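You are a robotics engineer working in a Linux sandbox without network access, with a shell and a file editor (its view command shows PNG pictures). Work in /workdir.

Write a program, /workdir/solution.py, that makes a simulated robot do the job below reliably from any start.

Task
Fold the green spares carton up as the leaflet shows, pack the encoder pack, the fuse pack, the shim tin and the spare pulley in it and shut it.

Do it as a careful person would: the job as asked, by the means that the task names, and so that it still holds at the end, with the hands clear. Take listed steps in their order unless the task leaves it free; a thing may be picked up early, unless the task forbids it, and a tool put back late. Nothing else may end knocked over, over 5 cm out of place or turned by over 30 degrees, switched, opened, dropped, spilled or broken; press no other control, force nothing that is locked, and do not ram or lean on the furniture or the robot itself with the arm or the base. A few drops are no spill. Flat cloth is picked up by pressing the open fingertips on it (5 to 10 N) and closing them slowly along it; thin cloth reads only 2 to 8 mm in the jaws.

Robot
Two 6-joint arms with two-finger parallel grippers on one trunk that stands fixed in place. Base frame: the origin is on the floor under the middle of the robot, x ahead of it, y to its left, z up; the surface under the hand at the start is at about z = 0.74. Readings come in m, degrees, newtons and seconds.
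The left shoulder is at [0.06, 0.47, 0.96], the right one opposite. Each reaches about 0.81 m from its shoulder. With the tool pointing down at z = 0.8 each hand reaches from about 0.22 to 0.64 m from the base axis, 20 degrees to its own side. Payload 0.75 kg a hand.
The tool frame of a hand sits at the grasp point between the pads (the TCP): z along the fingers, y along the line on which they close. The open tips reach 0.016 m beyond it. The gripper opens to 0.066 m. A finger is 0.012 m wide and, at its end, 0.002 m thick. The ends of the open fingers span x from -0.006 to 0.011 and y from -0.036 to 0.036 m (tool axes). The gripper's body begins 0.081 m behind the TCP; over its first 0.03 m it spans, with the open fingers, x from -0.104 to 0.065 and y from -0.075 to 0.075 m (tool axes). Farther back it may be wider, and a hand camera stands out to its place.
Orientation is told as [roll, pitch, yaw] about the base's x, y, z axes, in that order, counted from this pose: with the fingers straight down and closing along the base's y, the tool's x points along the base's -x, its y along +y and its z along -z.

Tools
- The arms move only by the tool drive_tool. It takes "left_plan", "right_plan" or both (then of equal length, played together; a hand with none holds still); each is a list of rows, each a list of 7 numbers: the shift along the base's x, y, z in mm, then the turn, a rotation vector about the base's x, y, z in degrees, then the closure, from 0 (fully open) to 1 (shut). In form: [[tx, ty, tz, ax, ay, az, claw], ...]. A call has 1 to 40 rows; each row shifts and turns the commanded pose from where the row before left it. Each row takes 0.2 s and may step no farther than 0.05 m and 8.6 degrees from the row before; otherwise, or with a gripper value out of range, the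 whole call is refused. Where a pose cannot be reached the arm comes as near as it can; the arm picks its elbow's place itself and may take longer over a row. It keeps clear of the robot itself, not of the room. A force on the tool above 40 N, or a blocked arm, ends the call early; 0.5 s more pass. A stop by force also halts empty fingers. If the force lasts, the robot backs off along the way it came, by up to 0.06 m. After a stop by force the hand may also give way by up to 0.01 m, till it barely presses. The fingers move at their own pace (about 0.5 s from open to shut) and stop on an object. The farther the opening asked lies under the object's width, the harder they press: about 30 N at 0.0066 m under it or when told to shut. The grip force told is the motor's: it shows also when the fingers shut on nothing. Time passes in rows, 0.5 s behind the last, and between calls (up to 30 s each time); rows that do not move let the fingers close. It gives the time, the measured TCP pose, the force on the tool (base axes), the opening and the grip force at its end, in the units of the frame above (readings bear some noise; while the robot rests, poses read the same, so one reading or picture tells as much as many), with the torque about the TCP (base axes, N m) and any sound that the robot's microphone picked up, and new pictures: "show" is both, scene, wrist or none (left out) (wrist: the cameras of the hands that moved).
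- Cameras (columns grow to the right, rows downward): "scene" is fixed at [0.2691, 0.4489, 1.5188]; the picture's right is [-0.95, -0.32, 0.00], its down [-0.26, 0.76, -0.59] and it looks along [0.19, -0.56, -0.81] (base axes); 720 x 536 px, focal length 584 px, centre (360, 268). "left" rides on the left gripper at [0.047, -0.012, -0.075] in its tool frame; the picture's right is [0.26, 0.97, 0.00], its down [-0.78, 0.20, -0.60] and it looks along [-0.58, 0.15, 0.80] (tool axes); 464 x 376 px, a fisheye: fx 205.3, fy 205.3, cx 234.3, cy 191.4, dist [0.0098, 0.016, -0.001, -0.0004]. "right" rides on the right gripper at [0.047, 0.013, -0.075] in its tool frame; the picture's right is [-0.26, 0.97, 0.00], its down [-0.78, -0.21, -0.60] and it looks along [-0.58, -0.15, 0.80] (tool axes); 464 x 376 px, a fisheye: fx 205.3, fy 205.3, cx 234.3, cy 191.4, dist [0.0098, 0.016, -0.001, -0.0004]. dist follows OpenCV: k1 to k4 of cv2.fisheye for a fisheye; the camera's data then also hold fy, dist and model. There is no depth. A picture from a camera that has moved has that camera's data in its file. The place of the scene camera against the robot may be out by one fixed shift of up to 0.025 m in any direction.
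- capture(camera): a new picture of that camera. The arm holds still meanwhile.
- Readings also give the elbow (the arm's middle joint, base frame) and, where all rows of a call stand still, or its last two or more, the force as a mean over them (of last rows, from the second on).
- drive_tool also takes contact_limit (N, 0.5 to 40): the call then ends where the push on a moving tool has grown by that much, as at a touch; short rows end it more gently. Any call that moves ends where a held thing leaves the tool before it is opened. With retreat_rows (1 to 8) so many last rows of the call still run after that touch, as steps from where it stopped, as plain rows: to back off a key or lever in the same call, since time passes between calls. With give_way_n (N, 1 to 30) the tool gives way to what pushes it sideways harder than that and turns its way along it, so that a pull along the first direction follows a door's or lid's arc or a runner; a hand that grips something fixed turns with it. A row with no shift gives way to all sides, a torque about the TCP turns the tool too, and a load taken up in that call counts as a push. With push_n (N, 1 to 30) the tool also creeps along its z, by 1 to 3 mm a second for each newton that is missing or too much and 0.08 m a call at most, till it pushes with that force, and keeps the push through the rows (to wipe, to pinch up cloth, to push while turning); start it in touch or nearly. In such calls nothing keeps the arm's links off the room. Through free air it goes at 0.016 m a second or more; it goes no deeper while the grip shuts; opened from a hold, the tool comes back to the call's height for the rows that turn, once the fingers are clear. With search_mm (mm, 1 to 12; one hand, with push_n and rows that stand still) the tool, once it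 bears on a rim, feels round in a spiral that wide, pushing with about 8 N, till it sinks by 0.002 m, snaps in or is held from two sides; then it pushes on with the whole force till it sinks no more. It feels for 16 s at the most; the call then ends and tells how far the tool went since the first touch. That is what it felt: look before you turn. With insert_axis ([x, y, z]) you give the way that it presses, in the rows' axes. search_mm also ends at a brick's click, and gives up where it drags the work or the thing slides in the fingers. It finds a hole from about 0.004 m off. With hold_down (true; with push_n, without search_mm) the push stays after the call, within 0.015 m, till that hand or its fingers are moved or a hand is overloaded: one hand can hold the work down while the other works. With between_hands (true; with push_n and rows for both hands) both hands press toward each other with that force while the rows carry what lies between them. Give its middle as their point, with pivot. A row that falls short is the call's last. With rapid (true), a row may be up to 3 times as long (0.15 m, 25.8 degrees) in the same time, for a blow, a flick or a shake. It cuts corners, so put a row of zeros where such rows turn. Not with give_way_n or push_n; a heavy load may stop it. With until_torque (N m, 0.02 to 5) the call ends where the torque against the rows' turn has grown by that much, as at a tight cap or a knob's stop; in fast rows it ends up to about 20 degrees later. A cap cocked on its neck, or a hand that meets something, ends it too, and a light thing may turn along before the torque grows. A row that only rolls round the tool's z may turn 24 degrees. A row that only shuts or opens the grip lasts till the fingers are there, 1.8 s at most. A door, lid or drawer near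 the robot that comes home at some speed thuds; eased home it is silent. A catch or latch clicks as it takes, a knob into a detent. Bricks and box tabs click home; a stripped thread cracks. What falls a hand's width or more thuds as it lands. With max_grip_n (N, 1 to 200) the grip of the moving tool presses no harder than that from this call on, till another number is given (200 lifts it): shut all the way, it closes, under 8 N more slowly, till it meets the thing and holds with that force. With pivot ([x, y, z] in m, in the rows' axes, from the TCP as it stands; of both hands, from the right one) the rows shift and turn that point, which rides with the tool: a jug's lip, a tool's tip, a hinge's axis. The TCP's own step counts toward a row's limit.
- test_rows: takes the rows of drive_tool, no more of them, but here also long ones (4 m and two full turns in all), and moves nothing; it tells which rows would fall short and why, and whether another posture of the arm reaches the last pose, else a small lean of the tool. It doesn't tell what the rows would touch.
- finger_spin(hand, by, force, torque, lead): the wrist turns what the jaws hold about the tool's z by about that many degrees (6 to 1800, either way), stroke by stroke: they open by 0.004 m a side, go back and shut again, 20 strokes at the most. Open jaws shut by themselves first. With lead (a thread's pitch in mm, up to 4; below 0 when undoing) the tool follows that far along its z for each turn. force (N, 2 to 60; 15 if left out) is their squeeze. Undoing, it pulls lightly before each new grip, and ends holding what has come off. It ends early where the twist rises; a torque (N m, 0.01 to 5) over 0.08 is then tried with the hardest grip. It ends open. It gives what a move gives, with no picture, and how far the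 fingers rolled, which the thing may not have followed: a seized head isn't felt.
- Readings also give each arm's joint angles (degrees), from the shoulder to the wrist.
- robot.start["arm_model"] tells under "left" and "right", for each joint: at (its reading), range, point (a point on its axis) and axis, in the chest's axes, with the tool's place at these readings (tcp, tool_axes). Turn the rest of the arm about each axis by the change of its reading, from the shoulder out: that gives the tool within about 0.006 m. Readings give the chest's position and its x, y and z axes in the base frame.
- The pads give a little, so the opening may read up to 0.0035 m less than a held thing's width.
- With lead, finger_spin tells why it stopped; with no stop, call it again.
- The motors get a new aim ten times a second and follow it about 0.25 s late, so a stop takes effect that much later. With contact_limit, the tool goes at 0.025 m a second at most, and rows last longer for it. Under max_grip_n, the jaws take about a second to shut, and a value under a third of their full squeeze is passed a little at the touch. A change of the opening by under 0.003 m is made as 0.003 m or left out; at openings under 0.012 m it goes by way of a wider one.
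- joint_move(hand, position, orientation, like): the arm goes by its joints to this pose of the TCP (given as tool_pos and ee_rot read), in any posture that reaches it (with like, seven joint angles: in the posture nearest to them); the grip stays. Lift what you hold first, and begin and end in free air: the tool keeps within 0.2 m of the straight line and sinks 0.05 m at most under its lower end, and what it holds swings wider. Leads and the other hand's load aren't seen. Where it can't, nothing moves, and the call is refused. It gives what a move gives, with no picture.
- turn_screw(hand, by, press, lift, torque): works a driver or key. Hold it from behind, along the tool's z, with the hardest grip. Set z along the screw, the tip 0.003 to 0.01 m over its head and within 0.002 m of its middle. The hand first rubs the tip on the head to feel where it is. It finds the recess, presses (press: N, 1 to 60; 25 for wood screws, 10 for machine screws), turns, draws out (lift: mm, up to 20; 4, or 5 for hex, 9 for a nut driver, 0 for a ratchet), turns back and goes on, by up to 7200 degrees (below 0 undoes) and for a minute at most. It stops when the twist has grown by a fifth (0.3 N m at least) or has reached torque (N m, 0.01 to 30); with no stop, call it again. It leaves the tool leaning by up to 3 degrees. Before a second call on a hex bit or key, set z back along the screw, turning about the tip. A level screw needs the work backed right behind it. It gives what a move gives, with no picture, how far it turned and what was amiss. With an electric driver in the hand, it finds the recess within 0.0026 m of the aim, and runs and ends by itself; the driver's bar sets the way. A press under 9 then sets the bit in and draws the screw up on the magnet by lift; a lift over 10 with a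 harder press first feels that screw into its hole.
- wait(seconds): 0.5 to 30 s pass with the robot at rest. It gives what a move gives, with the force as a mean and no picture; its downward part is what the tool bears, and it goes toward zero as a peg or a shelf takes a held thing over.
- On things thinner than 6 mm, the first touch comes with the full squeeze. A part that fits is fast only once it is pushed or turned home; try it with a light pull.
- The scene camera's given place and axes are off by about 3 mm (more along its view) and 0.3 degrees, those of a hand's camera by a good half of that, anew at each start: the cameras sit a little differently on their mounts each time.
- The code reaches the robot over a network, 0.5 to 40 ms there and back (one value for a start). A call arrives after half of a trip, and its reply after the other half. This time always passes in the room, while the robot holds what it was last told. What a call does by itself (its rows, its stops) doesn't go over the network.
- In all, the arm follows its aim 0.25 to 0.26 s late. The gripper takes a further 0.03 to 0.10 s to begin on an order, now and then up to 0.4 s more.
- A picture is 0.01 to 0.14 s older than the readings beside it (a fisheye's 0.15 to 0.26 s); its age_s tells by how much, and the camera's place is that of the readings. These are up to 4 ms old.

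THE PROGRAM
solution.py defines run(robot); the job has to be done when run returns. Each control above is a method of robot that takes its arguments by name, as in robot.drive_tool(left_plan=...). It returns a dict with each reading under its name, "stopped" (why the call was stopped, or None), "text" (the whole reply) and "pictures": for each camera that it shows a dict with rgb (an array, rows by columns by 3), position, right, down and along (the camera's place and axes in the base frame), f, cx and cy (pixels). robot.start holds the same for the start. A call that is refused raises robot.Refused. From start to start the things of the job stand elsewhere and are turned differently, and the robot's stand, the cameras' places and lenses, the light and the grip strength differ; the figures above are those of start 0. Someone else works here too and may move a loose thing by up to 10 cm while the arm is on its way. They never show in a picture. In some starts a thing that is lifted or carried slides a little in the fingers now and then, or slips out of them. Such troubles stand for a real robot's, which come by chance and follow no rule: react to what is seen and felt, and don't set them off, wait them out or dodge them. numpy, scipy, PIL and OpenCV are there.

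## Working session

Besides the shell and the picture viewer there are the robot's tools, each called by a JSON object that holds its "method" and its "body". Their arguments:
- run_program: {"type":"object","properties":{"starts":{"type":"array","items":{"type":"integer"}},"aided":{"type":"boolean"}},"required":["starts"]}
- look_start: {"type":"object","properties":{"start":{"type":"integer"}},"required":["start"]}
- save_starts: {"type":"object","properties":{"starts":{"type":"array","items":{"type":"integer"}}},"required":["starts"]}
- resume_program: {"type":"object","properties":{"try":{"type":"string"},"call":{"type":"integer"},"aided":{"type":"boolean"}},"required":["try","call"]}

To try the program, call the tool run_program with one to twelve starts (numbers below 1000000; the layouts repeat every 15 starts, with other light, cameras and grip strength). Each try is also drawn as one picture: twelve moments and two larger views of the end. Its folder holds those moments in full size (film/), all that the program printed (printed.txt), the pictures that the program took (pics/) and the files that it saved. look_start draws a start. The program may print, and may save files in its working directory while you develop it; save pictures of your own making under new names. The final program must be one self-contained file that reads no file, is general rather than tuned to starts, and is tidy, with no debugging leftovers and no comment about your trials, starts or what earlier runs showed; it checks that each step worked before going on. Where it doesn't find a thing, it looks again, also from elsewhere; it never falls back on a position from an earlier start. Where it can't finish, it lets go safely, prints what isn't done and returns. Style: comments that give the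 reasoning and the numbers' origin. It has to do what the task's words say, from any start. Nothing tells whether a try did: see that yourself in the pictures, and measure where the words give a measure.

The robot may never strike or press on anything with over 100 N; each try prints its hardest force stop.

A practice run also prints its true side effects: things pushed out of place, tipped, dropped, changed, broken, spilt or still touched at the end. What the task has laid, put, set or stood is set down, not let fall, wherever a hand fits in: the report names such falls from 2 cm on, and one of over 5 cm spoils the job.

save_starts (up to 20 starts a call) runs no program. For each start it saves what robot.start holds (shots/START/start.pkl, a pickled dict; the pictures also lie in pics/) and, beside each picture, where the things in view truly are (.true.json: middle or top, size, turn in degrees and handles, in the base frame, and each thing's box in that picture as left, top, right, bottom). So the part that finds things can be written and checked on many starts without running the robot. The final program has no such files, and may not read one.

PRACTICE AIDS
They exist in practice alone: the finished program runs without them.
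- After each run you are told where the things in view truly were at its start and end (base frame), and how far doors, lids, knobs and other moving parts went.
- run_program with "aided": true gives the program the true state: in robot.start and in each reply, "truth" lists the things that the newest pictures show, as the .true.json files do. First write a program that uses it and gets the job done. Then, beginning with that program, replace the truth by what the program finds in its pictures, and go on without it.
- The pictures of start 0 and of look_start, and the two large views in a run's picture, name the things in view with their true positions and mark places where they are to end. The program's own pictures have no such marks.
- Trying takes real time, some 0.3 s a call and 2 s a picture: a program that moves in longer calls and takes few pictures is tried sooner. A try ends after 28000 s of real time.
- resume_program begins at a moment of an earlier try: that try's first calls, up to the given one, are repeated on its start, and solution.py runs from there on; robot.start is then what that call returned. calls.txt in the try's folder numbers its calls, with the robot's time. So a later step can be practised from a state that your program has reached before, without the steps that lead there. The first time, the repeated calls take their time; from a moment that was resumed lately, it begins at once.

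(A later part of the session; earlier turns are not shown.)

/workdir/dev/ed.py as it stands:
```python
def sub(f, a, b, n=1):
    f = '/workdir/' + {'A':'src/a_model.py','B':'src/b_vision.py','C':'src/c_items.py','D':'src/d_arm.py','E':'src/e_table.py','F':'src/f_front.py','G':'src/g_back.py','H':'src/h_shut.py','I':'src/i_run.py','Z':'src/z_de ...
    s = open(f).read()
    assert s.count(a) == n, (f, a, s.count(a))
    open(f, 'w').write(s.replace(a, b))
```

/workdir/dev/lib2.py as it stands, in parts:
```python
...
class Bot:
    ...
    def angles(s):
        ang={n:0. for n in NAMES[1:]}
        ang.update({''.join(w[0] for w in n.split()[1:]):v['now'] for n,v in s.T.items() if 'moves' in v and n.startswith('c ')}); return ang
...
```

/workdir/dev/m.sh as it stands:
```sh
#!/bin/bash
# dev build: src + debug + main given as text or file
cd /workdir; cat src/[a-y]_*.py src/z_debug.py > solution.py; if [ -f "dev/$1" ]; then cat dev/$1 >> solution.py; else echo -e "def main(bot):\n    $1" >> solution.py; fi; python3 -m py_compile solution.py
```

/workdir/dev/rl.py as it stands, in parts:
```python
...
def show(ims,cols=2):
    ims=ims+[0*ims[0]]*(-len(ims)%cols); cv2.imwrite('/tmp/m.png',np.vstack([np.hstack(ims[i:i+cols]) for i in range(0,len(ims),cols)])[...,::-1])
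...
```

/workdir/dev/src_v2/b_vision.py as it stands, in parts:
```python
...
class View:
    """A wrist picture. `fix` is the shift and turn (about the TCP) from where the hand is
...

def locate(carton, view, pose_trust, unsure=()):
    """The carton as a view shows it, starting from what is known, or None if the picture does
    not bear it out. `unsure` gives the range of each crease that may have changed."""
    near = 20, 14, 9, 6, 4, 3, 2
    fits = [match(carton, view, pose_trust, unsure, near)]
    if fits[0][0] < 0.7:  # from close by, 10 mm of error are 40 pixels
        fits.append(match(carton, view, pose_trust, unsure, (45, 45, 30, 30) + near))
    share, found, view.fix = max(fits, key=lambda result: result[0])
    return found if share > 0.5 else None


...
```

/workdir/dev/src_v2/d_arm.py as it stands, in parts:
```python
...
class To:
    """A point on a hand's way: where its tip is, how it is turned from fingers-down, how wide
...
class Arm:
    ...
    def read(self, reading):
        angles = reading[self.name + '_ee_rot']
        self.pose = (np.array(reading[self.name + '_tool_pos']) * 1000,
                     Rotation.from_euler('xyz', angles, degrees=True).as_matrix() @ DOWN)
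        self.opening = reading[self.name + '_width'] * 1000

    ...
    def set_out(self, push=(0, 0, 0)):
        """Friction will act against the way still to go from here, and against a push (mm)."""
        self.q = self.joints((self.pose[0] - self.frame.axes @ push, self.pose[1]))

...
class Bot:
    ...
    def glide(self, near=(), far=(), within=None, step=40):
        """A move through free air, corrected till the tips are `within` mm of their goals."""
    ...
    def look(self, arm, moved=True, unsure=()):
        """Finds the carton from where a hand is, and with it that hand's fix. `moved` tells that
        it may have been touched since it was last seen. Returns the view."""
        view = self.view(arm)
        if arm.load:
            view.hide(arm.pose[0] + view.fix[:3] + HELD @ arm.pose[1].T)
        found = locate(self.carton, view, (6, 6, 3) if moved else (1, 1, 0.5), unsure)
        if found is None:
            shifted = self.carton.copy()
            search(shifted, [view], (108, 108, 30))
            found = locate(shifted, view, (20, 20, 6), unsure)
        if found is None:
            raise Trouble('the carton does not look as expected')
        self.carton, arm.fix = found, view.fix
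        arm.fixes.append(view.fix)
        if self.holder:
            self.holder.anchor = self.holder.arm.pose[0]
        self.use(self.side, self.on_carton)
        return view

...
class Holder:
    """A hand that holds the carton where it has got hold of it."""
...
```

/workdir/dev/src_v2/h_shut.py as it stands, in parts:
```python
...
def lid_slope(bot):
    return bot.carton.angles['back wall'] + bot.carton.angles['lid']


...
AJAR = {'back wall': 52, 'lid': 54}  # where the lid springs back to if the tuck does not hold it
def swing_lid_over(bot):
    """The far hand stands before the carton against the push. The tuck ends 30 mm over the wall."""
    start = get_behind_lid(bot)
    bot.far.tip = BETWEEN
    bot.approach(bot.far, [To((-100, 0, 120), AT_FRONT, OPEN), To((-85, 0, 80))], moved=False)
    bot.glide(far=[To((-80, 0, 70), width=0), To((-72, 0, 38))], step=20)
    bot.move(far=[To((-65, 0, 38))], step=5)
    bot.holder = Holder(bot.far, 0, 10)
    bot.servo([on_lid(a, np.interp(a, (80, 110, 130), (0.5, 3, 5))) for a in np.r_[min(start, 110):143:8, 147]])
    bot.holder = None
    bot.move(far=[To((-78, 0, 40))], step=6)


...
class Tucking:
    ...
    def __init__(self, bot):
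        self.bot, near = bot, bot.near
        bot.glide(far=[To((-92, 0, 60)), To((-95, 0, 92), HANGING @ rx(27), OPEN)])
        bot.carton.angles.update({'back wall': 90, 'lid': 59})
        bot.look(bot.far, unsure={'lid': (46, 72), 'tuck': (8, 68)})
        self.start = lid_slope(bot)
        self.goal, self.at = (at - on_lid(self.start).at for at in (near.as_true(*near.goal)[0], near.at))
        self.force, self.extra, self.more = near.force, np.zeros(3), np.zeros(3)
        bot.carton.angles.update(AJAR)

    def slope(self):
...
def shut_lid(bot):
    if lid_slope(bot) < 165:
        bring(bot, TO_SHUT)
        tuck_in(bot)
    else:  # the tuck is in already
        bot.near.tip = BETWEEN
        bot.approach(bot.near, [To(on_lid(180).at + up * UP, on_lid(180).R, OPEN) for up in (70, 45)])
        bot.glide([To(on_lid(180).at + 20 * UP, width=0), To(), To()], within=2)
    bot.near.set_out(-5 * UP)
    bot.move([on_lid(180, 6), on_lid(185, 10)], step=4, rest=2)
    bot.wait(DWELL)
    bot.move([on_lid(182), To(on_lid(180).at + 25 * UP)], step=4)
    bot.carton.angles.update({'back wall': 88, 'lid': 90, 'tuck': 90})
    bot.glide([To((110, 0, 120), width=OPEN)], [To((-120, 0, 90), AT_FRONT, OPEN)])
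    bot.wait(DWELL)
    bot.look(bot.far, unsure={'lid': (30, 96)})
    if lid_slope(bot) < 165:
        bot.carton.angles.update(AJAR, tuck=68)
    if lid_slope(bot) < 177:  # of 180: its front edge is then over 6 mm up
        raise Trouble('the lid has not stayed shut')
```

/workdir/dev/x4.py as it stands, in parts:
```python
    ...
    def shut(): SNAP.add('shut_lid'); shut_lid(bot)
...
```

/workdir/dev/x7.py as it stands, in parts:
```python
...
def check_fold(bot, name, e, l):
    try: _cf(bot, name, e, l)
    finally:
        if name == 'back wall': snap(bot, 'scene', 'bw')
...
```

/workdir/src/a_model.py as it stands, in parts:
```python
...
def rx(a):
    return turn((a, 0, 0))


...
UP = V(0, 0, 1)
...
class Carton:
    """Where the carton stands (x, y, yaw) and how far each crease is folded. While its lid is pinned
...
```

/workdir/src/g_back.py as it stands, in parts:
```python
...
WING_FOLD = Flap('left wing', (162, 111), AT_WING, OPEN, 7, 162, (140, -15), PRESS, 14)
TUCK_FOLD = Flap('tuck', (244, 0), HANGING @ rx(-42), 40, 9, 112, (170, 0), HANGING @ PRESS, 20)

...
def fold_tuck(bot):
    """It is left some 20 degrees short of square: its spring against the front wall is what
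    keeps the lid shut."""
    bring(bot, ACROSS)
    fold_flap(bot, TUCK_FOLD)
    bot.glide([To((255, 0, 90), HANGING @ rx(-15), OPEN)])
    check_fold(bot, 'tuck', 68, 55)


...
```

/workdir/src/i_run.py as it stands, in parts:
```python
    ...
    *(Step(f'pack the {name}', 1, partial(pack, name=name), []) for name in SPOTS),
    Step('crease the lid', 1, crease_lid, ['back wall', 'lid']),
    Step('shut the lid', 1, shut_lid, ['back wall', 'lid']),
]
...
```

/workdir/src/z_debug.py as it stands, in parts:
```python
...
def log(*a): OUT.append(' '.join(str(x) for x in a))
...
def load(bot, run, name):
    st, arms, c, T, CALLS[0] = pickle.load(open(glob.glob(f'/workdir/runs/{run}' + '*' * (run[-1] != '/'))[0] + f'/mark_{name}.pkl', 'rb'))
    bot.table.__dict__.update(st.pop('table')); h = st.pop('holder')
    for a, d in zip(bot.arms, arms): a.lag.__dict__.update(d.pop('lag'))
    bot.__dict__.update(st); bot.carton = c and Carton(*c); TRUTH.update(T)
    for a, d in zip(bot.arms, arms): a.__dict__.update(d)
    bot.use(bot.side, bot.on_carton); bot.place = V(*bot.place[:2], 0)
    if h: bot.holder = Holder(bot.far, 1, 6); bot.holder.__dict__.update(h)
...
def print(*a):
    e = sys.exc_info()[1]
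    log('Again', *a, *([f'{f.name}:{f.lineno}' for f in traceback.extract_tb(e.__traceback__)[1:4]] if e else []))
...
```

```bash
cd /workdir; for d in runs/088* runs/09[2-5]*; do [ -f $d/out.txt ] || continue; a=$(grep -E ">> .* fold_tuck" $d/out.txt | tail -1 | grep -oE "lf=[-0-9~]+"); [ -z "$a" ] && continue; echo "${d#runs/} $a $(sed -n '/MARK wing2/,/MARK tuck/p' $d/out.txt | grep -E 'fold_flap.* L\(.* R\(' | tail -2 | cut -d' ' -f3-5 | tr '\n' ' ') $(sed -n '/MARK wing2/,/MARK tuck/p' $d/out.txt | grep -E '>> .*fold_flap' | tail -2 | grep -oE 'm0\S+ fix\S+' | sed -E 's/,[^,]*,[^,]*,[^,]*\)/)/' | tr '\n' ' ')"; done; python3 dev/mont.py 095_start29 62,63,64 3 440
```

```text
088_start22 lf=70 L(205,4,27) e(-4.0,3.5,0.6) f(-5,0,-1) L(205,4,27) e(-3.9,3.3,0.4) f(-4,0,-1)  m0.89 fix(-1.8,0.1,-1.5) m0.58* fix(-1.8,-0.5,-2.8) 
088_start26 lf=69 L(206,4,28) e(-4.1,4.1,1.6) f(-3,2,0) L(205,4,27) e(-5.0,4.3,0.9) f(-3,1,-1)  m0.88 fix(-0.8,2.0,2.1) m0.64* fix(-0.3,3.7,1.8) 
088_start32 lf=69 L(214,1,22) e(4.2,0.7,-3.8) f(-5,-1,-6) L(212,1,23) e(2.8,0.9,-3.0) f(-6,-2,-5)  m0.89 fix(-3.4,0.3,0.7) m0.67* fix(-0.1,-0.9,0.1) 
088_start33 lf=72 L(208,2,25) e(-2.0,2.6,-0.8) f(-2,0,-3) L(208,2,25) e(-1.8,2.3,-1.1) f(-1,0,-2)  m0.89 fix(-0.7,-0.5,0.8) m0.80 fix(-0.5,-2.1,-2.2) 
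088_start34 lf=71 L(207,4,27) e(-2.9,4.2,0.7) f(-5,1,-1) L(206,4,26) e(-4.1,4.1,0.1) f(-5,-0,-2)  m0.88 fix(0.2,0.0,2.1) m0.54* fix(1.0,-0.4,1.6) 
088_start36 lf=72 L(207,3,27) e(-3.1,2.9,1.0) f(-5,-1,-4) L(206,3,27) e(-4.2,2.8,0.4) f(-5,-1,-5)  m0.88 fix(1.1,-0.5,0.2) m0.66* fix(-0.4,-2.4,-0.6) 
092_start24 lf=66 L(209,1,26) e(-1.2,1.4,-0.5) f(-5,0,-3) L(209,2,25) e(-1.0,1.6,-1.0) f(-4,0,-2)  m0.91 fix(0.1,-1.7,-0.4) m0.66* fix(0.6,-0.7,-0.5) 
092_start25 lf=72 L(203,5,28) e(-6.9,5.5,2.3) f(-4,2,0) L(203,5,28) e(-6.5,5.1,1.6) f(-3,1,-0)  m0.85 fix(3.4,0.6,2.4) m0.61* fix(4.3,2.0,2.3) 
092_start29 lf=76 L(204,4,29) e(-5.3,4.0,3.3) f(-3,1,-1) L(204,4,28) e(-5.4,3.9,1.4) f(-3,0,-3)  m0.86 fix(-3.9,0.6,-4.2) m0.64*** fix(-3.0,-0.1,-6.5) 
092_start34 lf=68 L(207,3,26) e(-2.3,2.6,-0.1) f(-5,0,-2) L(207,3,26) e(-2.3,2.7,-0.3) f(-4,-0,-2)  m0.88 fix(-0.3,0.5,1.4) m0.56* fix(-1.1,0.3,1.2) 
092_start46 lf=71 L(208,3,25) e(-1.3,2.6,-1.0) f(-5,0,-4) L(208,3,25) e(-1.8,2.7,-1.3) f(-5,-0,-3)  m0.85 fix(1.0,0.6,0.0) m0.39*** fix(0.5,-0.3,-0.0) 
092_start50 lf=68 L(212,1,24) e(2.7,1.2,-2.5) f(-5,-1,-5) L(211,-0,24) e(1.8,-0.3,-2.0) f(-6,-2,-5)  m0.87 fix(0.6,0.1,2.7) m0.43*** fix(0.6,-0.3,3.0) 
094_start50 lf=69  m0.87 fix(0.3,0.6,1.7) m0.53* fix(2.5,0.9,2.1) 
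095_start19 lf=64 L(211,2,24) e(1.0,1.6,-1.8) f(-5,-0,-4) L(210,2,24) e(0.3,1.6,-2.2) f(-5,-1,-3)  m0.90 fix(0.7,1.2,1.2) m0.58* fix(-0.9,0.6,1.5) 
095_start21 lf=76 L(199,8,32) e(-10.6,8.0,5.6) f(-4,4,8) L(197,8,31) e(-12.4,8.0,4.5) f(-3,2,4)  m0.89 fix(1.1,-0.1,-0.3) m0.56* fix(1.2,-2.2,-1.7) 
095_start22 lf=69 L(208,3,26) e(-1.6,2.7,0.0) f(-5,1,-1) L(207,3,26) e(-2.1,2.8,-0.3) f(-5,0,-2)  m0.91 fix(-1.2,-0.1,-1.8) m0.76 fix(-2.6,-1.3,-3.3) 
095_start27 lf=73 L(206,4,27) e(-4.0,4.4,0.7) f(-5,0,-3) L(205,4,26) e(-5.0,4.4,0.3) f(-4,-0,-3)  m0.86 fix(0.1,2.0,4.2) m0.54* fix(2.2,0.4,4.3) 
095_start28 lf=69 L(201,6,31) e(-8.6,5.9,4.3) f(-3,2,1) L(204,5,28) e(-6.0,5.3,2.1) f(-2,1,-1)  m0.86 fix(-2.3,2.2,-2.4) m0.69* fix(-2.5,2.2,-2.8) 
095_start29 lf=82 L(203,5,28) e(-5.9,5.2,1.6) f(-4,0,-3) L(202,5,26) e(-7.1,5.1,-0.1) f(-4,-1,-4)  m0.89 fix(-4.1,1.2,-5.1) m0.40*** fix(-2.8,0.6,-6.8) 
```

View /tmp/m.png

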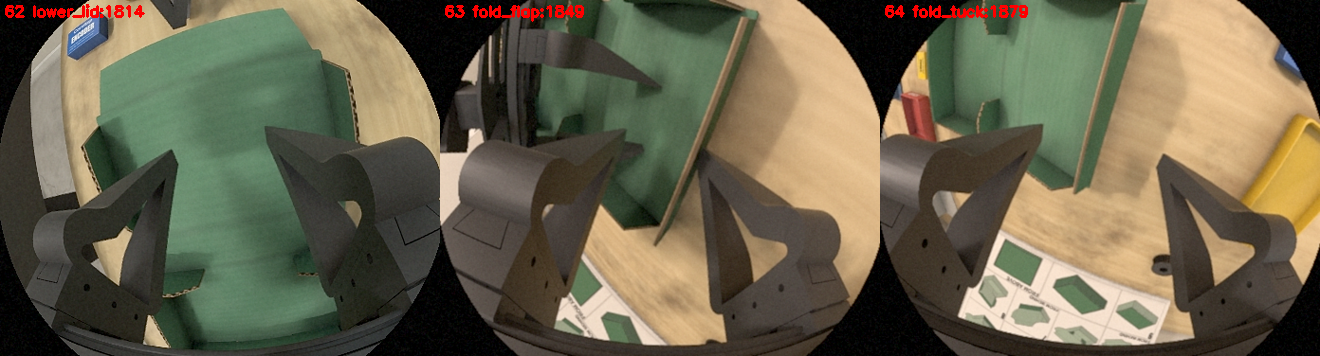

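```bash
cd /workdir; python3 - <<'EOF'
import pickle,numpy as np
L=pickle.load(open('/workdir/runs/095_start29/log.pkl','rb'))
for i in range(89,98):
    p=L[i]; print(i,p['tag'],p['cam'],np.round(p['carton'][0]),{k:round(v) for k,v in p['carton'][1].items() if k in('back wall','lid','tuck')},np.round(p['fix'],1))
EOF
python3 dev/rl.py "'095_start29',89" "'095_start29',90,{'back wall':(0,105),'lid':(0,105)}" "'095_start29',91,{'back wall':(0,105),'lid':(0,105)}" "'095_start29',92"; python3 -c "
import cv2; im=cv2.imread('/tmp/m.png'); cv2.imwrite('/tmp/m.png',cv2.resize(im,None,fx=.75,fy=.75,interpolation=cv2.INTER_AREA))"
```

```text
89 shut_lid:2116 right [383. -22.  88.] {'back wall': 88, 'lid': 90, 'tuck': 90} [ 2.7 -0.3  1.8  1.8  0.8 -2.8]
90 survey:1091 left [382. -22.  88.] {'back wall': 52, 'lid': 54, 'tuck': 68} [ 0.3 -1.8 -0.8 -0.5 -1.9  1.3]
91 survey:1091 right [382. -22.  88.] {'back wall': 52, 'lid': 54, 'tuck': 68} [ 0.3 -0.2  1.   2.1  1.6 -1.1]
92 get_behind_lid:1992 left [381. -26.  88.] {'back wall': 1, 'lid': 97, 'tuck': 68} [-1.2 -1.8 -0.5 -0.2 -5.   0.9]
93 get_behind_lid:1992 left [ 353. -150.   79.] {'back wall': -1, 'lid': 78, 'tuck': 68} [-1.6 -2.6 -1.  -0.2 -2.7  0.3]
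94 get_behind_lid:1992 left [ 353. -150.   79.] {'back wall': -1, 'lid': 78, 'tuck': 68} [-0.4 -4.  -0.6 -1.7 -3.2  1.4]
95 survey:1091 left [ 353. -150.   79.] {'back wall': -1, 'lid': 78, 'tuck': 68} [ 0.7 -2.2 -1.   0.  -1.8  1.1]
96 survey:1091 right [ 353. -150.   79.] {'back wall': -1, 'lid': 78, 'tuck': 68} [ 0.1  0.4  0.8  2.5  2.1 -0.7]
97 get_behind_lid:1992 left [378. -24.  88.] {'back wall': 32, 'lid': 77, 'tuck': 68} [-3.1  0.3  1.7  1.2 -0.9  0.5]
095_start29 89 0.3s [ 2.7 -0.3  1.8  1.8  0.8 -2.8] [-4.5  3.2  1.1] {'lid': (36, 55)}
095_start29 90 0.7s [-0.7 -1.  -0.6 -0.3 -2.   1.5] [379.9 -24.   88.3] {'back wall': (48, None), 'lid': (98, None)}
095_start29 91 0.7s [ 1.2  2.9 -0.5  1.1  2.1 -1.8] [383.4 -28.6  87.4] {'back wall': (55, None), 'lid': (53, None)}
searched
095_start29 92 1.6s [-1.2 -1.8 -0.5 -0.2 -5.   0.9] [ -33.  -124.9   -8.4] {'back wall': (-1, 52), 'lid': (78, 55)}
```

View /tmp/m.png

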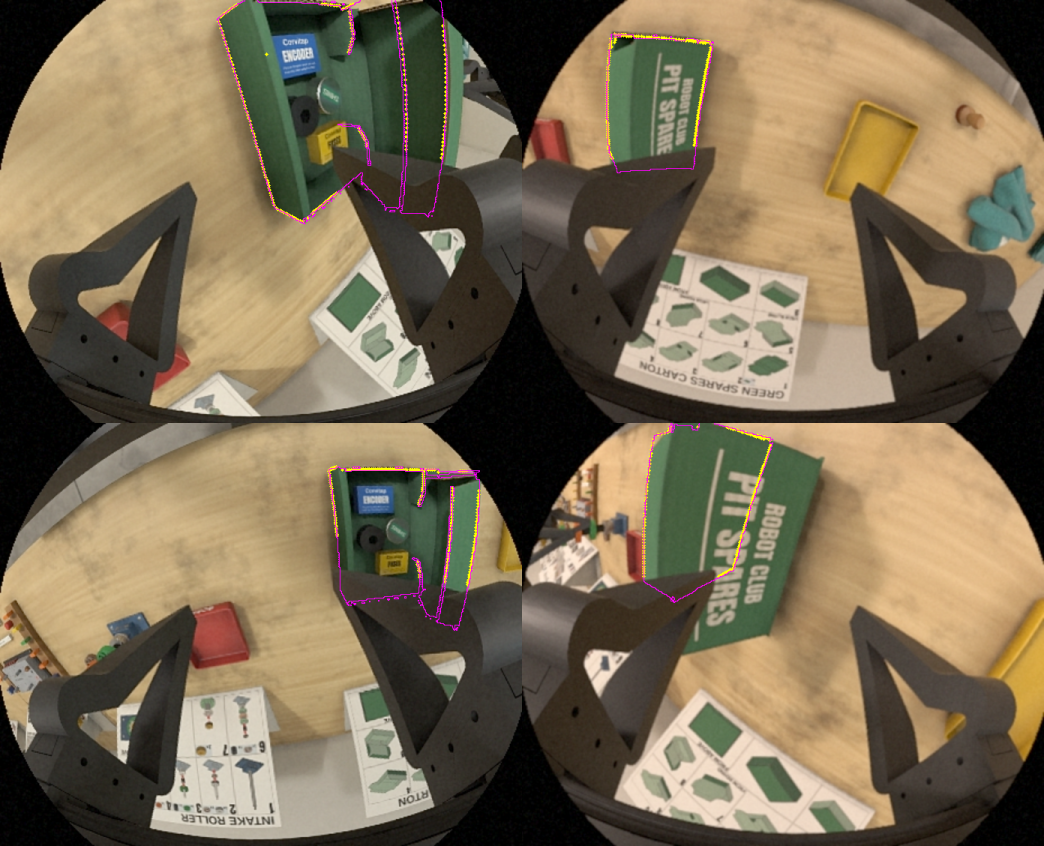

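```bash
cd /workdir; grep -n "survey" runs/088_start32/out.txt | head; cat > dev/t17.py <<'EOF'
import sys,pickle,glob
src=''.join(open(f).read() for f in sorted(glob.glob('/workdir/src/[a-c]_*.py'))); exec(src)
np.set_printoptions(precision=1,suppress=True,linewidth=200)
for run in ('095_start29','088_start32'):
    L=pickle.load(open(f'/workdir/runs/{run}/log.pkl','rb'))
    for i,p in enumerate(L):
        if i>60 and p['tag'].startswith('survey') and p['cam']=='right' and abs(p['carton'][0][2]-90)<8:
            row=f'{run} {i}'
            for pr in ((47,0),(54,24),(52,54),(90,59),(88,90)):
                v=View(p['pic'],p['tcp'],p['mount'],p['guess'],(4,4,3,2,2,1.5)); c=Carton(*p['carton']); c.angles.update(zip(('back wall','lid'),pr))
                f=locate(c,v,(3,3,1),{'back wall':(0,105),'lid':(0,105)})
                row+=f" | {pr}->{f and (round(f.angles['back wall']),round(f.angles['lid']))}"
            print(row)
EOF
python3 dev/t17.py; grep -E "Again|>>" runs/088_start32/out.txt | tail -9 | cut -c1-190
```

```text
1:[2] survey:1082 L(349,191,237) e(-0.7,0.8,-3.0) f(0,0,0) F(7,-7,1) w66/0 R(350,-192,239) e(0.2,-2.4,-0.6) f(0,0,0) F(1,1,3) w66/0 
12:[27] survey:1082 L(351,188,240) e(1.3,-1.7,0.4) f(0,0,0) F(7,-7,1) w66/0 R(352,-190,240) e(1.7,-0.0,-0.1) f(0,0,0) F(-5,-6,-2) w66/0 
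214:[392] survey:1082 L(350,190,241) e(0.5,-0.4,1.3) f(0,0,0) F(8,-7,0) w66/0 R(350,-189,240) e(0.3,1.0,0.2) f(0,0,0) F(7,6,0) w66/0 
327:[597] survey:1082 L(352,191,240) e(1.6,1.1,0.4) f(0,0,0) F(-5,5,-2) w66/0 R(351,-190,242) e(0.7,0.3,1.8) f(0,0,0) F(5,7,-1) w66/0 
488:[900] survey:1082 L(349,190,241) e(-1.0,0.2,0.7) f(0,0,0) F(-6,7,-2) w66/0 R(350,-189,240) e(-0.1,1.0,0.5) f(0,0,0) F(-4,-4,-2) w66/0 
595:[1083] survey:1082 L(349,191,241) e(-0.8,0.8,0.9) f(0,0,0) F(-6,6,-3) w66/0 R(349,-189,239) e(-0.5,1.0,-0.6) f(0,0,0) F(-6,-5,-3) w66/0 
095_start29 91 | (47, 0)->(98, -1) | (54, 24)->(80, 25) | (52, 54)->(56, 53) | (90, 59)->(51, 58) | (88, 90)->(12, 89)
095_start29 100 | (47, 0)->(95, 0) | (54, 24)->(78, 26) | (52, 54)->(53, 53) | (90, 59)->None | (88, 90)->None
088_start32 93 | (47, 0)->(105, 16) | (54, 24)->(99, 24) | (52, 54)->(88, 87) | (90, 59)->(88, 86) | (88, 90)->(87, 90)
   >> #88 get_behind_lid:1967 l m0.82 fix(-0.8,-0.7,1.0,0.9,-2.0,-1.8) true (387,-19,88) est (4.6,-2.9,0.4)  lbe=89 rbe=89 fw=89~85 wt=82~88 iw=97~90 bw=49 l=24 llw=102 rlw=97 lf=69~65
   >> #89 swing_lid_over:2001 r m0.85 fix(4.0,-7.8,-0.6,-0.5,-1.4,-0.6) true (387,-19,88) est (4.3,-2.4,0.4)  lbe=89~93 rbe=89 wt=82~88 iw=97~90 bw=49 l=24 llw=102 rlw=97 lf=69~65
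   >> #90 __init__:2027 r m0.75 fix(1.8,-1.9,0.6,0.7,-1.5,-0.0) true (387,-19,88) est (0.5,0.0,0.2)  lbe=90 rbe=90 wt=82~88 iw=97~90 bw=91 l=61 llw=102 rlw=97 lf=69
   >> #91 shut_lid:2090 r m0.90 fix(0.1,-0.5,-0.8,-0.3,-1.4,0.2) true (391,-24,87) est (-2.9,3.7,1.6)  lbe=89 rbe=89 wt=82~88 iw=97~90 bw=86 l=86 llw=102 rlw=96 lf=91
Again Trying to shut the lid: the lid has not stayed shut shut_lid:2094
   >> #94 shut_lid:2081 l m0.75 fix(1.2,-6.6,-3.3,5.0,1.1,-2.6) true (391,-24,87) est (-1.0,4.2,3.3)  lbe=89 rbe=89 wt=82~88 iw=97~90 bw=86~90 l=86~101 llw=102 rlw=96 lf=91
   >> #95 shut_lid:2090 r m0.90 fix(1.2,-1.0,-0.7,-0.2,-1.4,0.3) true (390,-23,87) est (-2.1,2.7,1.7)  lbe=89 rbe=89 wt=82~88 iw=97~90 bw=87 l=94 llw=101 rlw=96 lf=86~90
   >> #96 end true (390,-23,87) est None  lbe=89 rbe=89 wt=82 iw=97 bw=87 l=94 llw=101 rlw=96 lf=86
   >> #97 end+30 true (390,-23,87) est None  lbe=89 rbe=89 wt=82 iw=97 bw=87 l=94 llw=101 rlw=96 lf=86
```

```bash
cd /workdir; python3 - <<'EOF'
exec(open('/workdir/dev/ed.py').read())
sub('I', "crease_lid, ['back wall', 'lid'])", "crease_lid, ['lid'])")
sub('I', "shut_lid, ['back wall', 'lid'])", "shut_lid, ['lid'])")
sub('H', '''    bot.holder = Holder(bot.far, 0, 10)
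''', '''    bot.holder = Holder(bot.far, 0, 10)
    bot.carton.angles.update(AJAR)
''')
sub('H', '''        bot.look(bot.far, unsure={'lid': (46, 72), 'tuck': (8, 68)})
        self.start = lid_slope(bot)
''', '''        try:
            bot.look(bot.far, unsure={'lid': (46, 72), 'tuck': (8, 80)})
            self.start = lid_slope(bot)
        finally:
            bot.carton.angles.update(AJAR)
''')
sub('H', '''np.zeros(3), np.zeros(3)
        bot.carton.angles.update(AJAR)
''', '''np.zeros(3), np.zeros(3)
''')
sub('H', '''    bot.near.set_out(-5 * UP)
''', '''    bot.carton.angles.update({'back wall': 88, 'lid': 90, 'tuck': 90})
    bot.near.set_out(-5 * UP)
''')
sub('H', '''step=4)
    bot.carton.angles.update({'back wall': 88, 'lid': 90, 'tuck': 90})
    bot.glide([To((110''', '''step=4)
    bot.glide([To((110''')
sub('B', "def locate(carton, view, pose_trust, unsure=()):", "def locate(carton, view, pose_trust, unsure=(), least=0.5):")
sub('B', '''    """The carton as a view shows it, starting from what is known, or None if the picture does
    not bear it out. `unsure` gives the range of each crease that may have changed."""''', '''    """The carton as a view shows it, starting from what is known, or None if less than a share of
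    its edges show. `unsure` gives the range of each crease that may have changed."""''')
sub('B', "if share > 0.5 else", "if share > least else")
sub('D', "found = locate(shifted, view, (20, 20, 6), unsure)", "found = locate(shifted, view, (20, 20, 6), unsure, 0.62)  # its print can pass for an edge")
sub('G', "HANGING @ rx(-42), 40, 9, 112,", "HANGING @ rx(-42), 40, 6.5, 110,")
sub('G', '''    """It is left some 20 degrees short of square: its spring against the front wall is what
    keeps the lid shut."""''', '''    """It is left some 25 degrees short of square: its spring against the front wall is what keeps
    the lid shut. A crease cannot be taken back, so the push starts too weak and grows as needed."""''')
sub('G', "check_fold(bot, 'tuck', 68, 55)", "check_fold(bot, 'tuck', 65, 50)")
sub('H', "AJAR, tuck=68", "AJAR, tuck=65")
EOF
cat > dev/t17.py <<'EOF'
import sys,pickle,glob
src=''.join(open(f).read() for f in sorted(glob.glob('/workdir/src/[a-c]_*.py'))); exec(src)
np.set_printoptions(precision=1,suppress=True,linewidth=200)
for run,idx,prs in (('095_start29',(90,99),((52,24),(52,54))),('088_start32',(92,),((88,90),(86,80)))):
    L=pickle.load(open(f'/workdir/runs/{run}/log.pkl','rb'))
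    for i in idx:
        for pr in prs:
            c=Carton(*L[i]['carton']); c.angles.update(zip(('back wall','lid'),pr)); row=f'{run} {i} {pr}'; first=True
            for p in L[i:i+2]:
                v=View(p['pic'],p['tcp'],p['mount'],p['guess'],(4,4,3,2,2,1.5))
                f=locate(c,v,(30,30,10) if first else (3,3,1),{'lid':(0,105)})
                if f: c,first=f,False
                row+=f" | {p['cam']} {f and (round(f.angles['back wall']),round(f.angles['lid']))} {c.pose}"
            print(row)
EOF
python3 dev/t17.py; grep -h "searched" -r runs/*/out.txt | head -2; grep -hE "m0\.[0-9]+\*\*+ " runs/08[0-9]*/out.txt runs/09*/out.txt | grep -v fold_flap | cut -c1-130 | head; for d in runs/095*; do echo $d $(grep "MARK wing2" $d/out.txt); done; dev/m.sh "job(bot, last='tuck')"
```

```text
095_start29 90 (52, 24) | left (51, 98) [377.9 -19.6  87.8] | right (52, 57) [378.4 -21.9  87.7]
095_start29 90 (52, 54) | left (52, 97) [377.9 -19.9  87.9] | right (52, 57) [378.5 -22.1  87.7]
095_start29 99 (52, 24) | left (52, 48) [401.9 -45.   75.9] | right (52, 54) [402.7 -46.5  75.8]
095_start29 99 (52, 54) | left (53, 44) [402.9 -44.5  75.8] | right (53, 53) [403.6 -45.9  75.8]
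088_start32 92 (88, 90) | left (88, 88) [398.8 -29.7  88. ] | right (88, 90) [397.5 -29.5  87.6]
088_start32 92 (86, 80) | left (86, 86) [399.2 -29.6  88. ] | right (87, 86) [398.  -29.1  87.6]
   >> #85 shut_lid:2075 r m0.42*** fix(-1.3,-2.4,0.8,-1.7,2.5,0.6) true (395,16,90) est (-6.9,-42.3,-0.8)  lbe=89~95 rbe=88~98 wt=
   >> #90 get_behind_lid:1953 l m0.13*** fix(0.2,2.2,-0.3,1.9,0.6,-1.1) true (388,-31,90) est (-2.8,9.4,0.7)  lbe=89 rbe=88~97 fw=
   >> #91 get_behind_lid:1953 l m0.66*** fix(0.3,4.5,-2.0,7.9,0.5,-1.3) true (388,-31,90) est (2.2,-119.1,-1.0)  lbe=89 rbe=88~97 
   >> #92 swing_lid_over:1987 r m0.62*** fix(-2.2,-0.9,2.7,1.8,2.8,1.2) true (389,-46,89) est (3.8,-2.7,-1.2)  lbe=89 rbe=97 wt=83
   >> #95 shut_lid:2075 r m0.46*** fix(-1.7,-1.2,0.7,-1.0,1.6,0.7) true (393,-13,88) est (0.8,-32.6,0.2)  lbe=89 rbe=96 wt=83~89 i
   >> #98 get_behind_lid:1953 l m0.18*** fix(0.5,2.2,-0.6,2.6,1.0,-0.9) true (393,-13,88) est (-5.3,1.4,0.8)  lbe=89~94 rbe=96 wt=
   >> #99 get_behind_lid:1953 l m0.65*** fix(0.2,4.7,-1.4,7.1,0.1,-1.3) true (393,-13,88) est (-3.9,-121.5,-1.3)  lbe=89~94 rbe=96
   >> #100 swing_lid_over:1987 r m0.76** fix(-2.1,-1.4,2.3,2.3,2.5,1.3) true (394,-38,87) est (4.3,-4.2,-1.5)  lbe=90 rbe=102~98 w
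   >> #47 float_lid:1782 l m0.22*** fix(-2.3,-0.5,-2.5,2.8,-1.6,-2.4) true (346,-1,-2) est (1.7,1.9,2.2)  lbe=89 rbe=89 bw=-0~12
   >> #45 float_lid:1786 l m0.22*** fix(-2.0,-0.3,-2.1,2.4,-1.8,-2.4) true (346,0,-2) est (5.2,1.6,1.6)  lbe=87 rbe=92 bw=-0~12
runs/095_start19 MARK wing2 call 408 t 703.1
runs/095_start21 MARK wing2 call 382 t 664.6
runs/095_start22 MARK wing2 call 449 t 760.3
runs/095_start27 MARK wing2 call 397 t 679.0
runs/095_start28 MARK wing2 call 369 t 645.6
runs/095_start29 MARK wing2 call 410 t 730.4
```

```bash
cd /workdir; grep -E "m0\.[0-9]+\*\*+ " runs/07[5-9]*/out.txt runs/08[0-9]*/out.txt runs/09*/out.txt | grep -v fold_flap | sed -E 's/runs.//; s/.out.txt: +>> #[0-9]+//; s/fix\S+//; s/(est \S+).*/\1/' | cut -c1-110
```

```text
082_start11 shut_lid:2075 r m0.42***  true (395,16,90) est (-6.9,-42.3,-0.8)
082_start11 get_behind_lid:1953 l m0.13***  true (388,-31,90) est (-2.8,9.4,0.7)
082_start11 get_behind_lid:1953 l m0.66***  true (388,-31,90) est (2.2,-119.1,-1.0)
082_start11 swing_lid_over:1987 r m0.62***  true (389,-46,89) est (3.8,-2.7,-1.2)
082_start11 shut_lid:2075 r m0.46***  true (393,-13,88) est (0.8,-32.6,0.2)
082_start11 get_behind_lid:1953 l m0.18***  true (393,-13,88) est (-5.3,1.4,0.8)
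082_start11 get_behind_lid:1953 l m0.65***  true (393,-13,88) est (-3.9,-121.5,-1.3)
082_start11 swing_lid_over:1987 r m0.76**  true (394,-38,87) est (4.3,-4.2,-1.5)
088_start32 float_lid:1782 l m0.22***  true (346,-1,-2) est (1.7,1.9,2.2)
090_start32 float_lid:1786 l m0.22***  true (346,0,-2) est (5.2,1.6,1.6)
090_start58 float_lid:1786 l m0.23***  true (353,-7,-3) est (1.1,8.2,1.5)
095_start29 get_behind_lid:1992 l m0.51***  true (386,-25,87) est (-33.0,-124.9,-8.4)
095_start29 get_behind_lid:1992 l m0.27***  true (386,-25,87) est (-33.0,-124.9,-8.4)
095_start29 get_behind_lid:1992 l m0.30***  true (386,-25,87) est (-33.0,-124.9,-8.4)
095_start29 get_behind_lid:1992 l m0.42***  true (383,-26,89) est (4.0,-2.5,0.2)
```

{"method": "resume_program", "body": {"try": "095_start29", "call": 410, "aided": true}}

```text
start 29: the program ran to its end; ended at 796 s after 34 calls; force stops 0; side effects: none; picture: runs/096_start29/film.png
truly, at the start (base frame, m): green spares carton middle [0.374, 0.015, 0.741], turned -94.0 degrees; encoder pack middle [0.345, 0.214, 0.749], turned 73.0 degrees; green spares carton inside top [0.376, 0.015, 0.743], turned -94.0 degrees; fuse pack middle [0.414, -0.17, 0.749], turned -75.0 degrees; shim tin middle [0.313, -0.155, 0.749], turned 166.0 degrees; spare pulley middle [0.634, 0.177, 0.748], turned 143.0 degrees; green spares carton left front ear middle [0.297, 0.133, 0.741], turned to -0.0 degrees (shut 90.0, open 0.0); green spares carton left side middle [0.382, 0.128, 0.741], turned to 0.0 degrees (shut 90.0, open 0.0); green spares carton front wall middle [0.291, 0.02, 0.741], turned to -0.0 degrees (shut 90.0, open 0.0); green spares carton wall top middle [0.266, 0.022, 0.741], turned to -0.0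 degrees (shut 90.0, open 0.0); green spares carton inner wall middle [0.242, 0.024, 0.741], turned to 0.0 degrees (shut 90.0, open 0.0); green spares carton left back ear middle [0.464, 0.122, 0.741], turned to 0.0 degrees (shut 90.0, open 0.0); green spares carton back wall middle [0.457, 0.009, 0.741], turned to -0.0 degrees (shut 90.0, open 0.0); green spares carton right front ear middle [0.281, -0.092, 0.741], turned to -0.0 degrees (shut 90.0, open 0.0); yellow tray middle [0.405, 0.32, 0.752], turned -180.0 degrees; green spares carton left lid wing middle [0.545, 0.106, 0.741], turned to 0.0 degrees (shut 90.0, open 0.0)
truly, at the end (base frame, m): green spares carton middle [0.381, -0.104, 0.741], turned -2.0 degrees; encoder pack middle [0.269, 0.246, 0.749], turned -1.0 degrees; green spares carton inside top [0.381, -0.103, 0.743], turned -2.0 degrees; fuse pack middle [0.387, -0.255, 0.749], turned -1.0 degrees; shim tin middle [0.285, -0.256, 0.749], turned 161.0 degrees; spare pulley middle [0.595, 0.243, 0.748], turned 143.0 degrees; green spares carton lid flap middle [0.388, 0.11, 0.797], turned to 72.1 degrees (shut 90.0, open 0.0); green spares carton lid middle [0.386, 0.054, 0.766], turned to -0.0 degrees (shut 90.0, open 0.0); green spares carton wall top middle [0.38, -0.163, 0.785], turned to 87.2 degrees (shut 90.0, open 0.0); green spares carton right lid wing middle [0.471, 0.05, 0.782], turned to 95.7 degrees (shut 90.0, open 0.0); green spares carton left lid wing middle [0.303, 0.055, 0.781], turned to 103.0 degrees (shut 90.0, open 0.0); green spares carton front wall middle [0.38, -0.166, 0.763], turned to 89.3 degrees (shut 90.0, open 0.0); green spares carton inner wall middle [0.38, -0.159, 0.764], turned to 91.9 degrees (shut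 90.0, open 0.0); green spares carton left front ear middle [0.316, -0.161, 0.762], turned to 89.6 degrees (shut 90.0, open 0.0); green spares carton back wall middle [0.384, -0.022, 0.747], turned to 14.1 degrees (shut 90.0, open 0.0); green spares carton right side middle [0.472, -0.107, 0.763], turned to 91.7 degrees (shut 90.0, open 0.0)
truly, parts that move: green spares carton left front ear turns from 90 (shut) to 0 (open) degrees: -0 at the start, -78.9 to 134.8 on the way, 89.6 at the end; green spares carton left side turns from 90 (shut) to 0 (open) degrees: 0 at the start, 0 to 160.7 on the way, 91.8 at the end; green spares carton front wall turns from 90 (shut) to 0 (open) degrees: -0 at the start, -0 to 90.7 on the way, 89.3 at the end; green spares carton wall top turns from 90 (shut) to 0 (open) degrees: -0 at the start, -0 to 98.5 on the way, 87.2 at the end; green spares carton inner wall turns from 90 (shut) to 0 (open) degrees: 0 at the start, 0 to 109.1 on the way, 91.9 at the end; green spares carton left back ear turns from 90 (shut) to 0 (open) degrees: 0 at the start, -78.9 to 154.2 on the way, 89.3 at the end; green spares carton back wall turns from 90 (shut) to 0 (open) degrees: -0 at the start, -0.5 to 14.1 on the way, 14.1 at the end; green spares carton right front ear turns from 90 (shut) to 0 (open) degrees: -0 at the start, -77 to 140.6 on the way, 89.6 at the end
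```

{"method": "resume_program", "body": {"try": "095_start19", "call": 408, "aided": true}}

```text
start 19: the program ran to its end; ended at 769 s after 35 calls; force stops 0; side effects: none; picture: runs/097_start19/film.png
truly, at the start (base frame, m): green spares carton middle [0.369, 0.091, 0.741], turned -120.0 degrees; encoder pack middle [0.635, 0.189, 0.749], turned -83.0 degrees; green spares carton inside top [0.37, 0.09, 0.743], turned -120.0 degrees; fuse pack middle [0.323, -0.188, 0.749], turned 45.0 degrees; shim tin middle [0.294, -0.06, 0.749], turned 4.0 degrees; spare pulley middle [0.293, 0.294, 0.748], turned -43.0 degrees; green spares carton left front ear middle [0.352, 0.232, 0.741], turned to -0.0 degrees (shut 90.0, open 0.0); green spares carton left side middle [0.426, 0.189, 0.741], turned to 0.0 degrees (shut 90.0, open 0.0); green spares carton front wall middle [0.297, 0.133, 0.741], turned to -0.0 degrees (shut 90.0, open 0.0); green spares carton wall top middle [0.275, 0.146, 0.741], turned to -0.0 degrees (shut 90.0, open 0.0); green spares carton inner wall middle [0.254, 0.158, 0.741], turned to 0.0 degrees (shut 90.0, open 0.0); green spares carton left back ear middle [0.497, 0.147, 0.741], turned to 0.0 degrees (shut 90.0, open 0.0); green spares carton back wall middle [0.441, 0.049, 0.741], turned to -0.0 degrees (shut 90.0, open 0.0); green spares carton right back ear middle [0.383, -0.048, 0.741], turned to 0.0 degrees (shut 90.0, open 0.0); green spares carton right side middle [0.312, -0.006, 0.741], turned to 0.0 degrees (shut 90.0, open 0.0); green spares carton right lid wing middle [0.459, -0.08, 0.741], turned to 0.0 degrees (shut 90.0, open 0.0)
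truly, at the end (base frame, m): green spares carton middle [0.386, -0.089, 0.741], turned 1.0 degrees; encoder pack middle [0.618, 0.275, 0.749], turned -83.0 degrees; green spares carton inside top [0.385, -0.087, 0.743], turned 1.0 degrees; fuse pack middle [0.322, -0.226, 0.749], turned -1.0 degrees; shim tin middle [0.305, -0.309, 0.749], turned 3.0 degrees; spare pulley middle [0.293, 0.294, 0.748], turned -43.0 degrees; green spares carton lid flap middle [0.383, 0.125, 0.801], turned to 67.1 degrees (shut 90.0, open 0.0); green spares carton lid middle [0.383, 0.069, 0.768], turned to -0.0 degrees (shut 90.0, open 0.0); green spares carton wall top middle [0.386, -0.147, 0.785], turned to 86.5 degrees (shut 90.0, open 0.0); green spares carton right lid wing middle [0.468, 0.068, 0.784], turned to 100.7 degrees (shut 90.0, open 0.0); green spares carton left lid wing middle [0.299, 0.066, 0.784], turned to 97.6 degrees (shut 90.0, open 0.0); green spares carton front wall middle [0.386, -0.15, 0.763], turned to 89.3 degrees (shut 90.0, open 0.0); green spares carton inner wall middle [0.386, -0.143, 0.764], turned to 92.5 degrees (shut 90.0, open 0.0); green spares carton left front ear middle [0.323, -0.148, 0.762], turned to 89.6 degrees (shut 90.0, open 0.0); green spares carton right side middle [0.476, -0.087, 0.763], turned to 91.5 degrees (shut 90.0, open 0.0); green spares carton back wall middle [0.384, -0.006, 0.747], turned to 15.6 degrees (shut 90.0, open 0.0)
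truly, parts that move: green spares carton left front ear turns from 90 (shut) to 0 (open) degrees: -0 at the start, -78.3 to 139.9 on the way, 89.6 at the end; green spares carton left side turns from 90 (shut) to 0 (open) degrees: 0 at the start, 0 to 160.5 on the way, 91.7 at the end; green spares carton front wall turns from 90 (shut) to 0 (open) degrees: -0 at the start, -0 to 90.7 on the way, 89.3 at the end; green spares carton wall top turns from 90 (shut) to 0 (open) degrees: -0 at the start, -0 to 97.7 on the way, 86.5 at the end; green spares carton inner wall turns from 90 (shut) to 0 (open) degrees: 0 at the start, 0 to 109.3 on the way, 92.5 at the end; green spares carton left back ear turns from 90 (shut) to 0 (open) degrees: 0 at the start, -78.2 to 158.8 on the way, 93.4 at the end; green spares carton back wall turns from 90 (shut) to 0 (open) degrees: -0 at the start, -0.2 to 15.6 on the way, 15.6 at the end; green spares carton right back ear turns from 90 (shut) to 0 (open) degrees: 0 at the start, -77.4 to 159.2 on the way, 85.7 at the end
```

```bash
cd /workdir; ls src dev; wc -l src/*; grep -n "least\|search" src/[a-y]_*.py | head -60
```

```text
dev:
b.sh
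dry.py
e1.py
e10.py
e2.py
e3.py
e4.py
e5.py
e6.py
e7.py
e8.py
e9.py
ed.py
ends.py
fake.py
final_v1.py
final_v2.py
geo.py
item_in.py
itemev.py
lay.py
lib0.py
lib1.py
lib2.py
m.sh
map.py
mont.py
o.sh
rl.py
s.sh
sinks.py
src_064
src_072
src_v2
src_yaw0
steps.py
t1.py
t10.py
t11.py
t12.py
t13.py
t14.py
t15.py
t16.py
t17.py
t2.py
t3.py
t4.py
t5.py
t6.py
t7.py
t8.py
t9.py
tall.py
tk.sh
tk2.sh
tucks.py
vis0.py
vis1.py
x1.py
x2.py
x3.py
x4.py
x5.py
x6.py
x7.py

src:
a_model.py
b_vision.py
c_items.py
d_arm.py
e_table.py
f_front.py
g_back.py
h_shut.py
i_run.py
z_debug.py
   218 src/a_model.py
   280 src/b_vision.py
   171 src/c_items.py
   390 src/d_arm.py
   342 src/e_table.py
   289 src/f_front.py
   214 src/g_back.py
   220 src/h_shut.py
    83 src/i_run.py
   161 src/z_debug.py
  2368 total
src/b_vision.py:131:    """Robust least squares on misses(x), in pixels, with a prior on x."""
src/b_vision.py:199:def search(carton, views, spans):
src/b_vision.py:200:    """Coarse search for the carton within spans (x, y, yaw) of its pose: seen from where
src/b_vision.py:238:def locate(carton, view, pose_trust, unsure=(), least=0.5):
src/b_vision.py:246:    return found if share > least else None
src/d_arm.py:318:            search(shifted, [view], (108, 108, 30))
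src/e_table.py:12:    line between the two hands is known better, so all is moved to where they need least fixing."""
src/e_table.py:39:            search(guess, views, (120, 120, 42) if bot.carton and (x, y, lean) == LOOKOUTS[0] else (144, 204, 90))
src/f_front.py:11:def check_fold(bot, name, expected, least):
src/f_front.py:14:    if bot.carton.angles[name] < least:
src/h_shut.py:5:# the tuck and the wings, which come down outside ROOM (least u, most u, most |v|).
src/i_run.py:62:                least = -45 if 'ear' in step.what else 0  # only the ears ever bend backward
src/i_run.py:63:                survey(bot, set(ITEMS) - set(bot.table.packed), dict.fromkeys(step.creases, (least, 105)))
```

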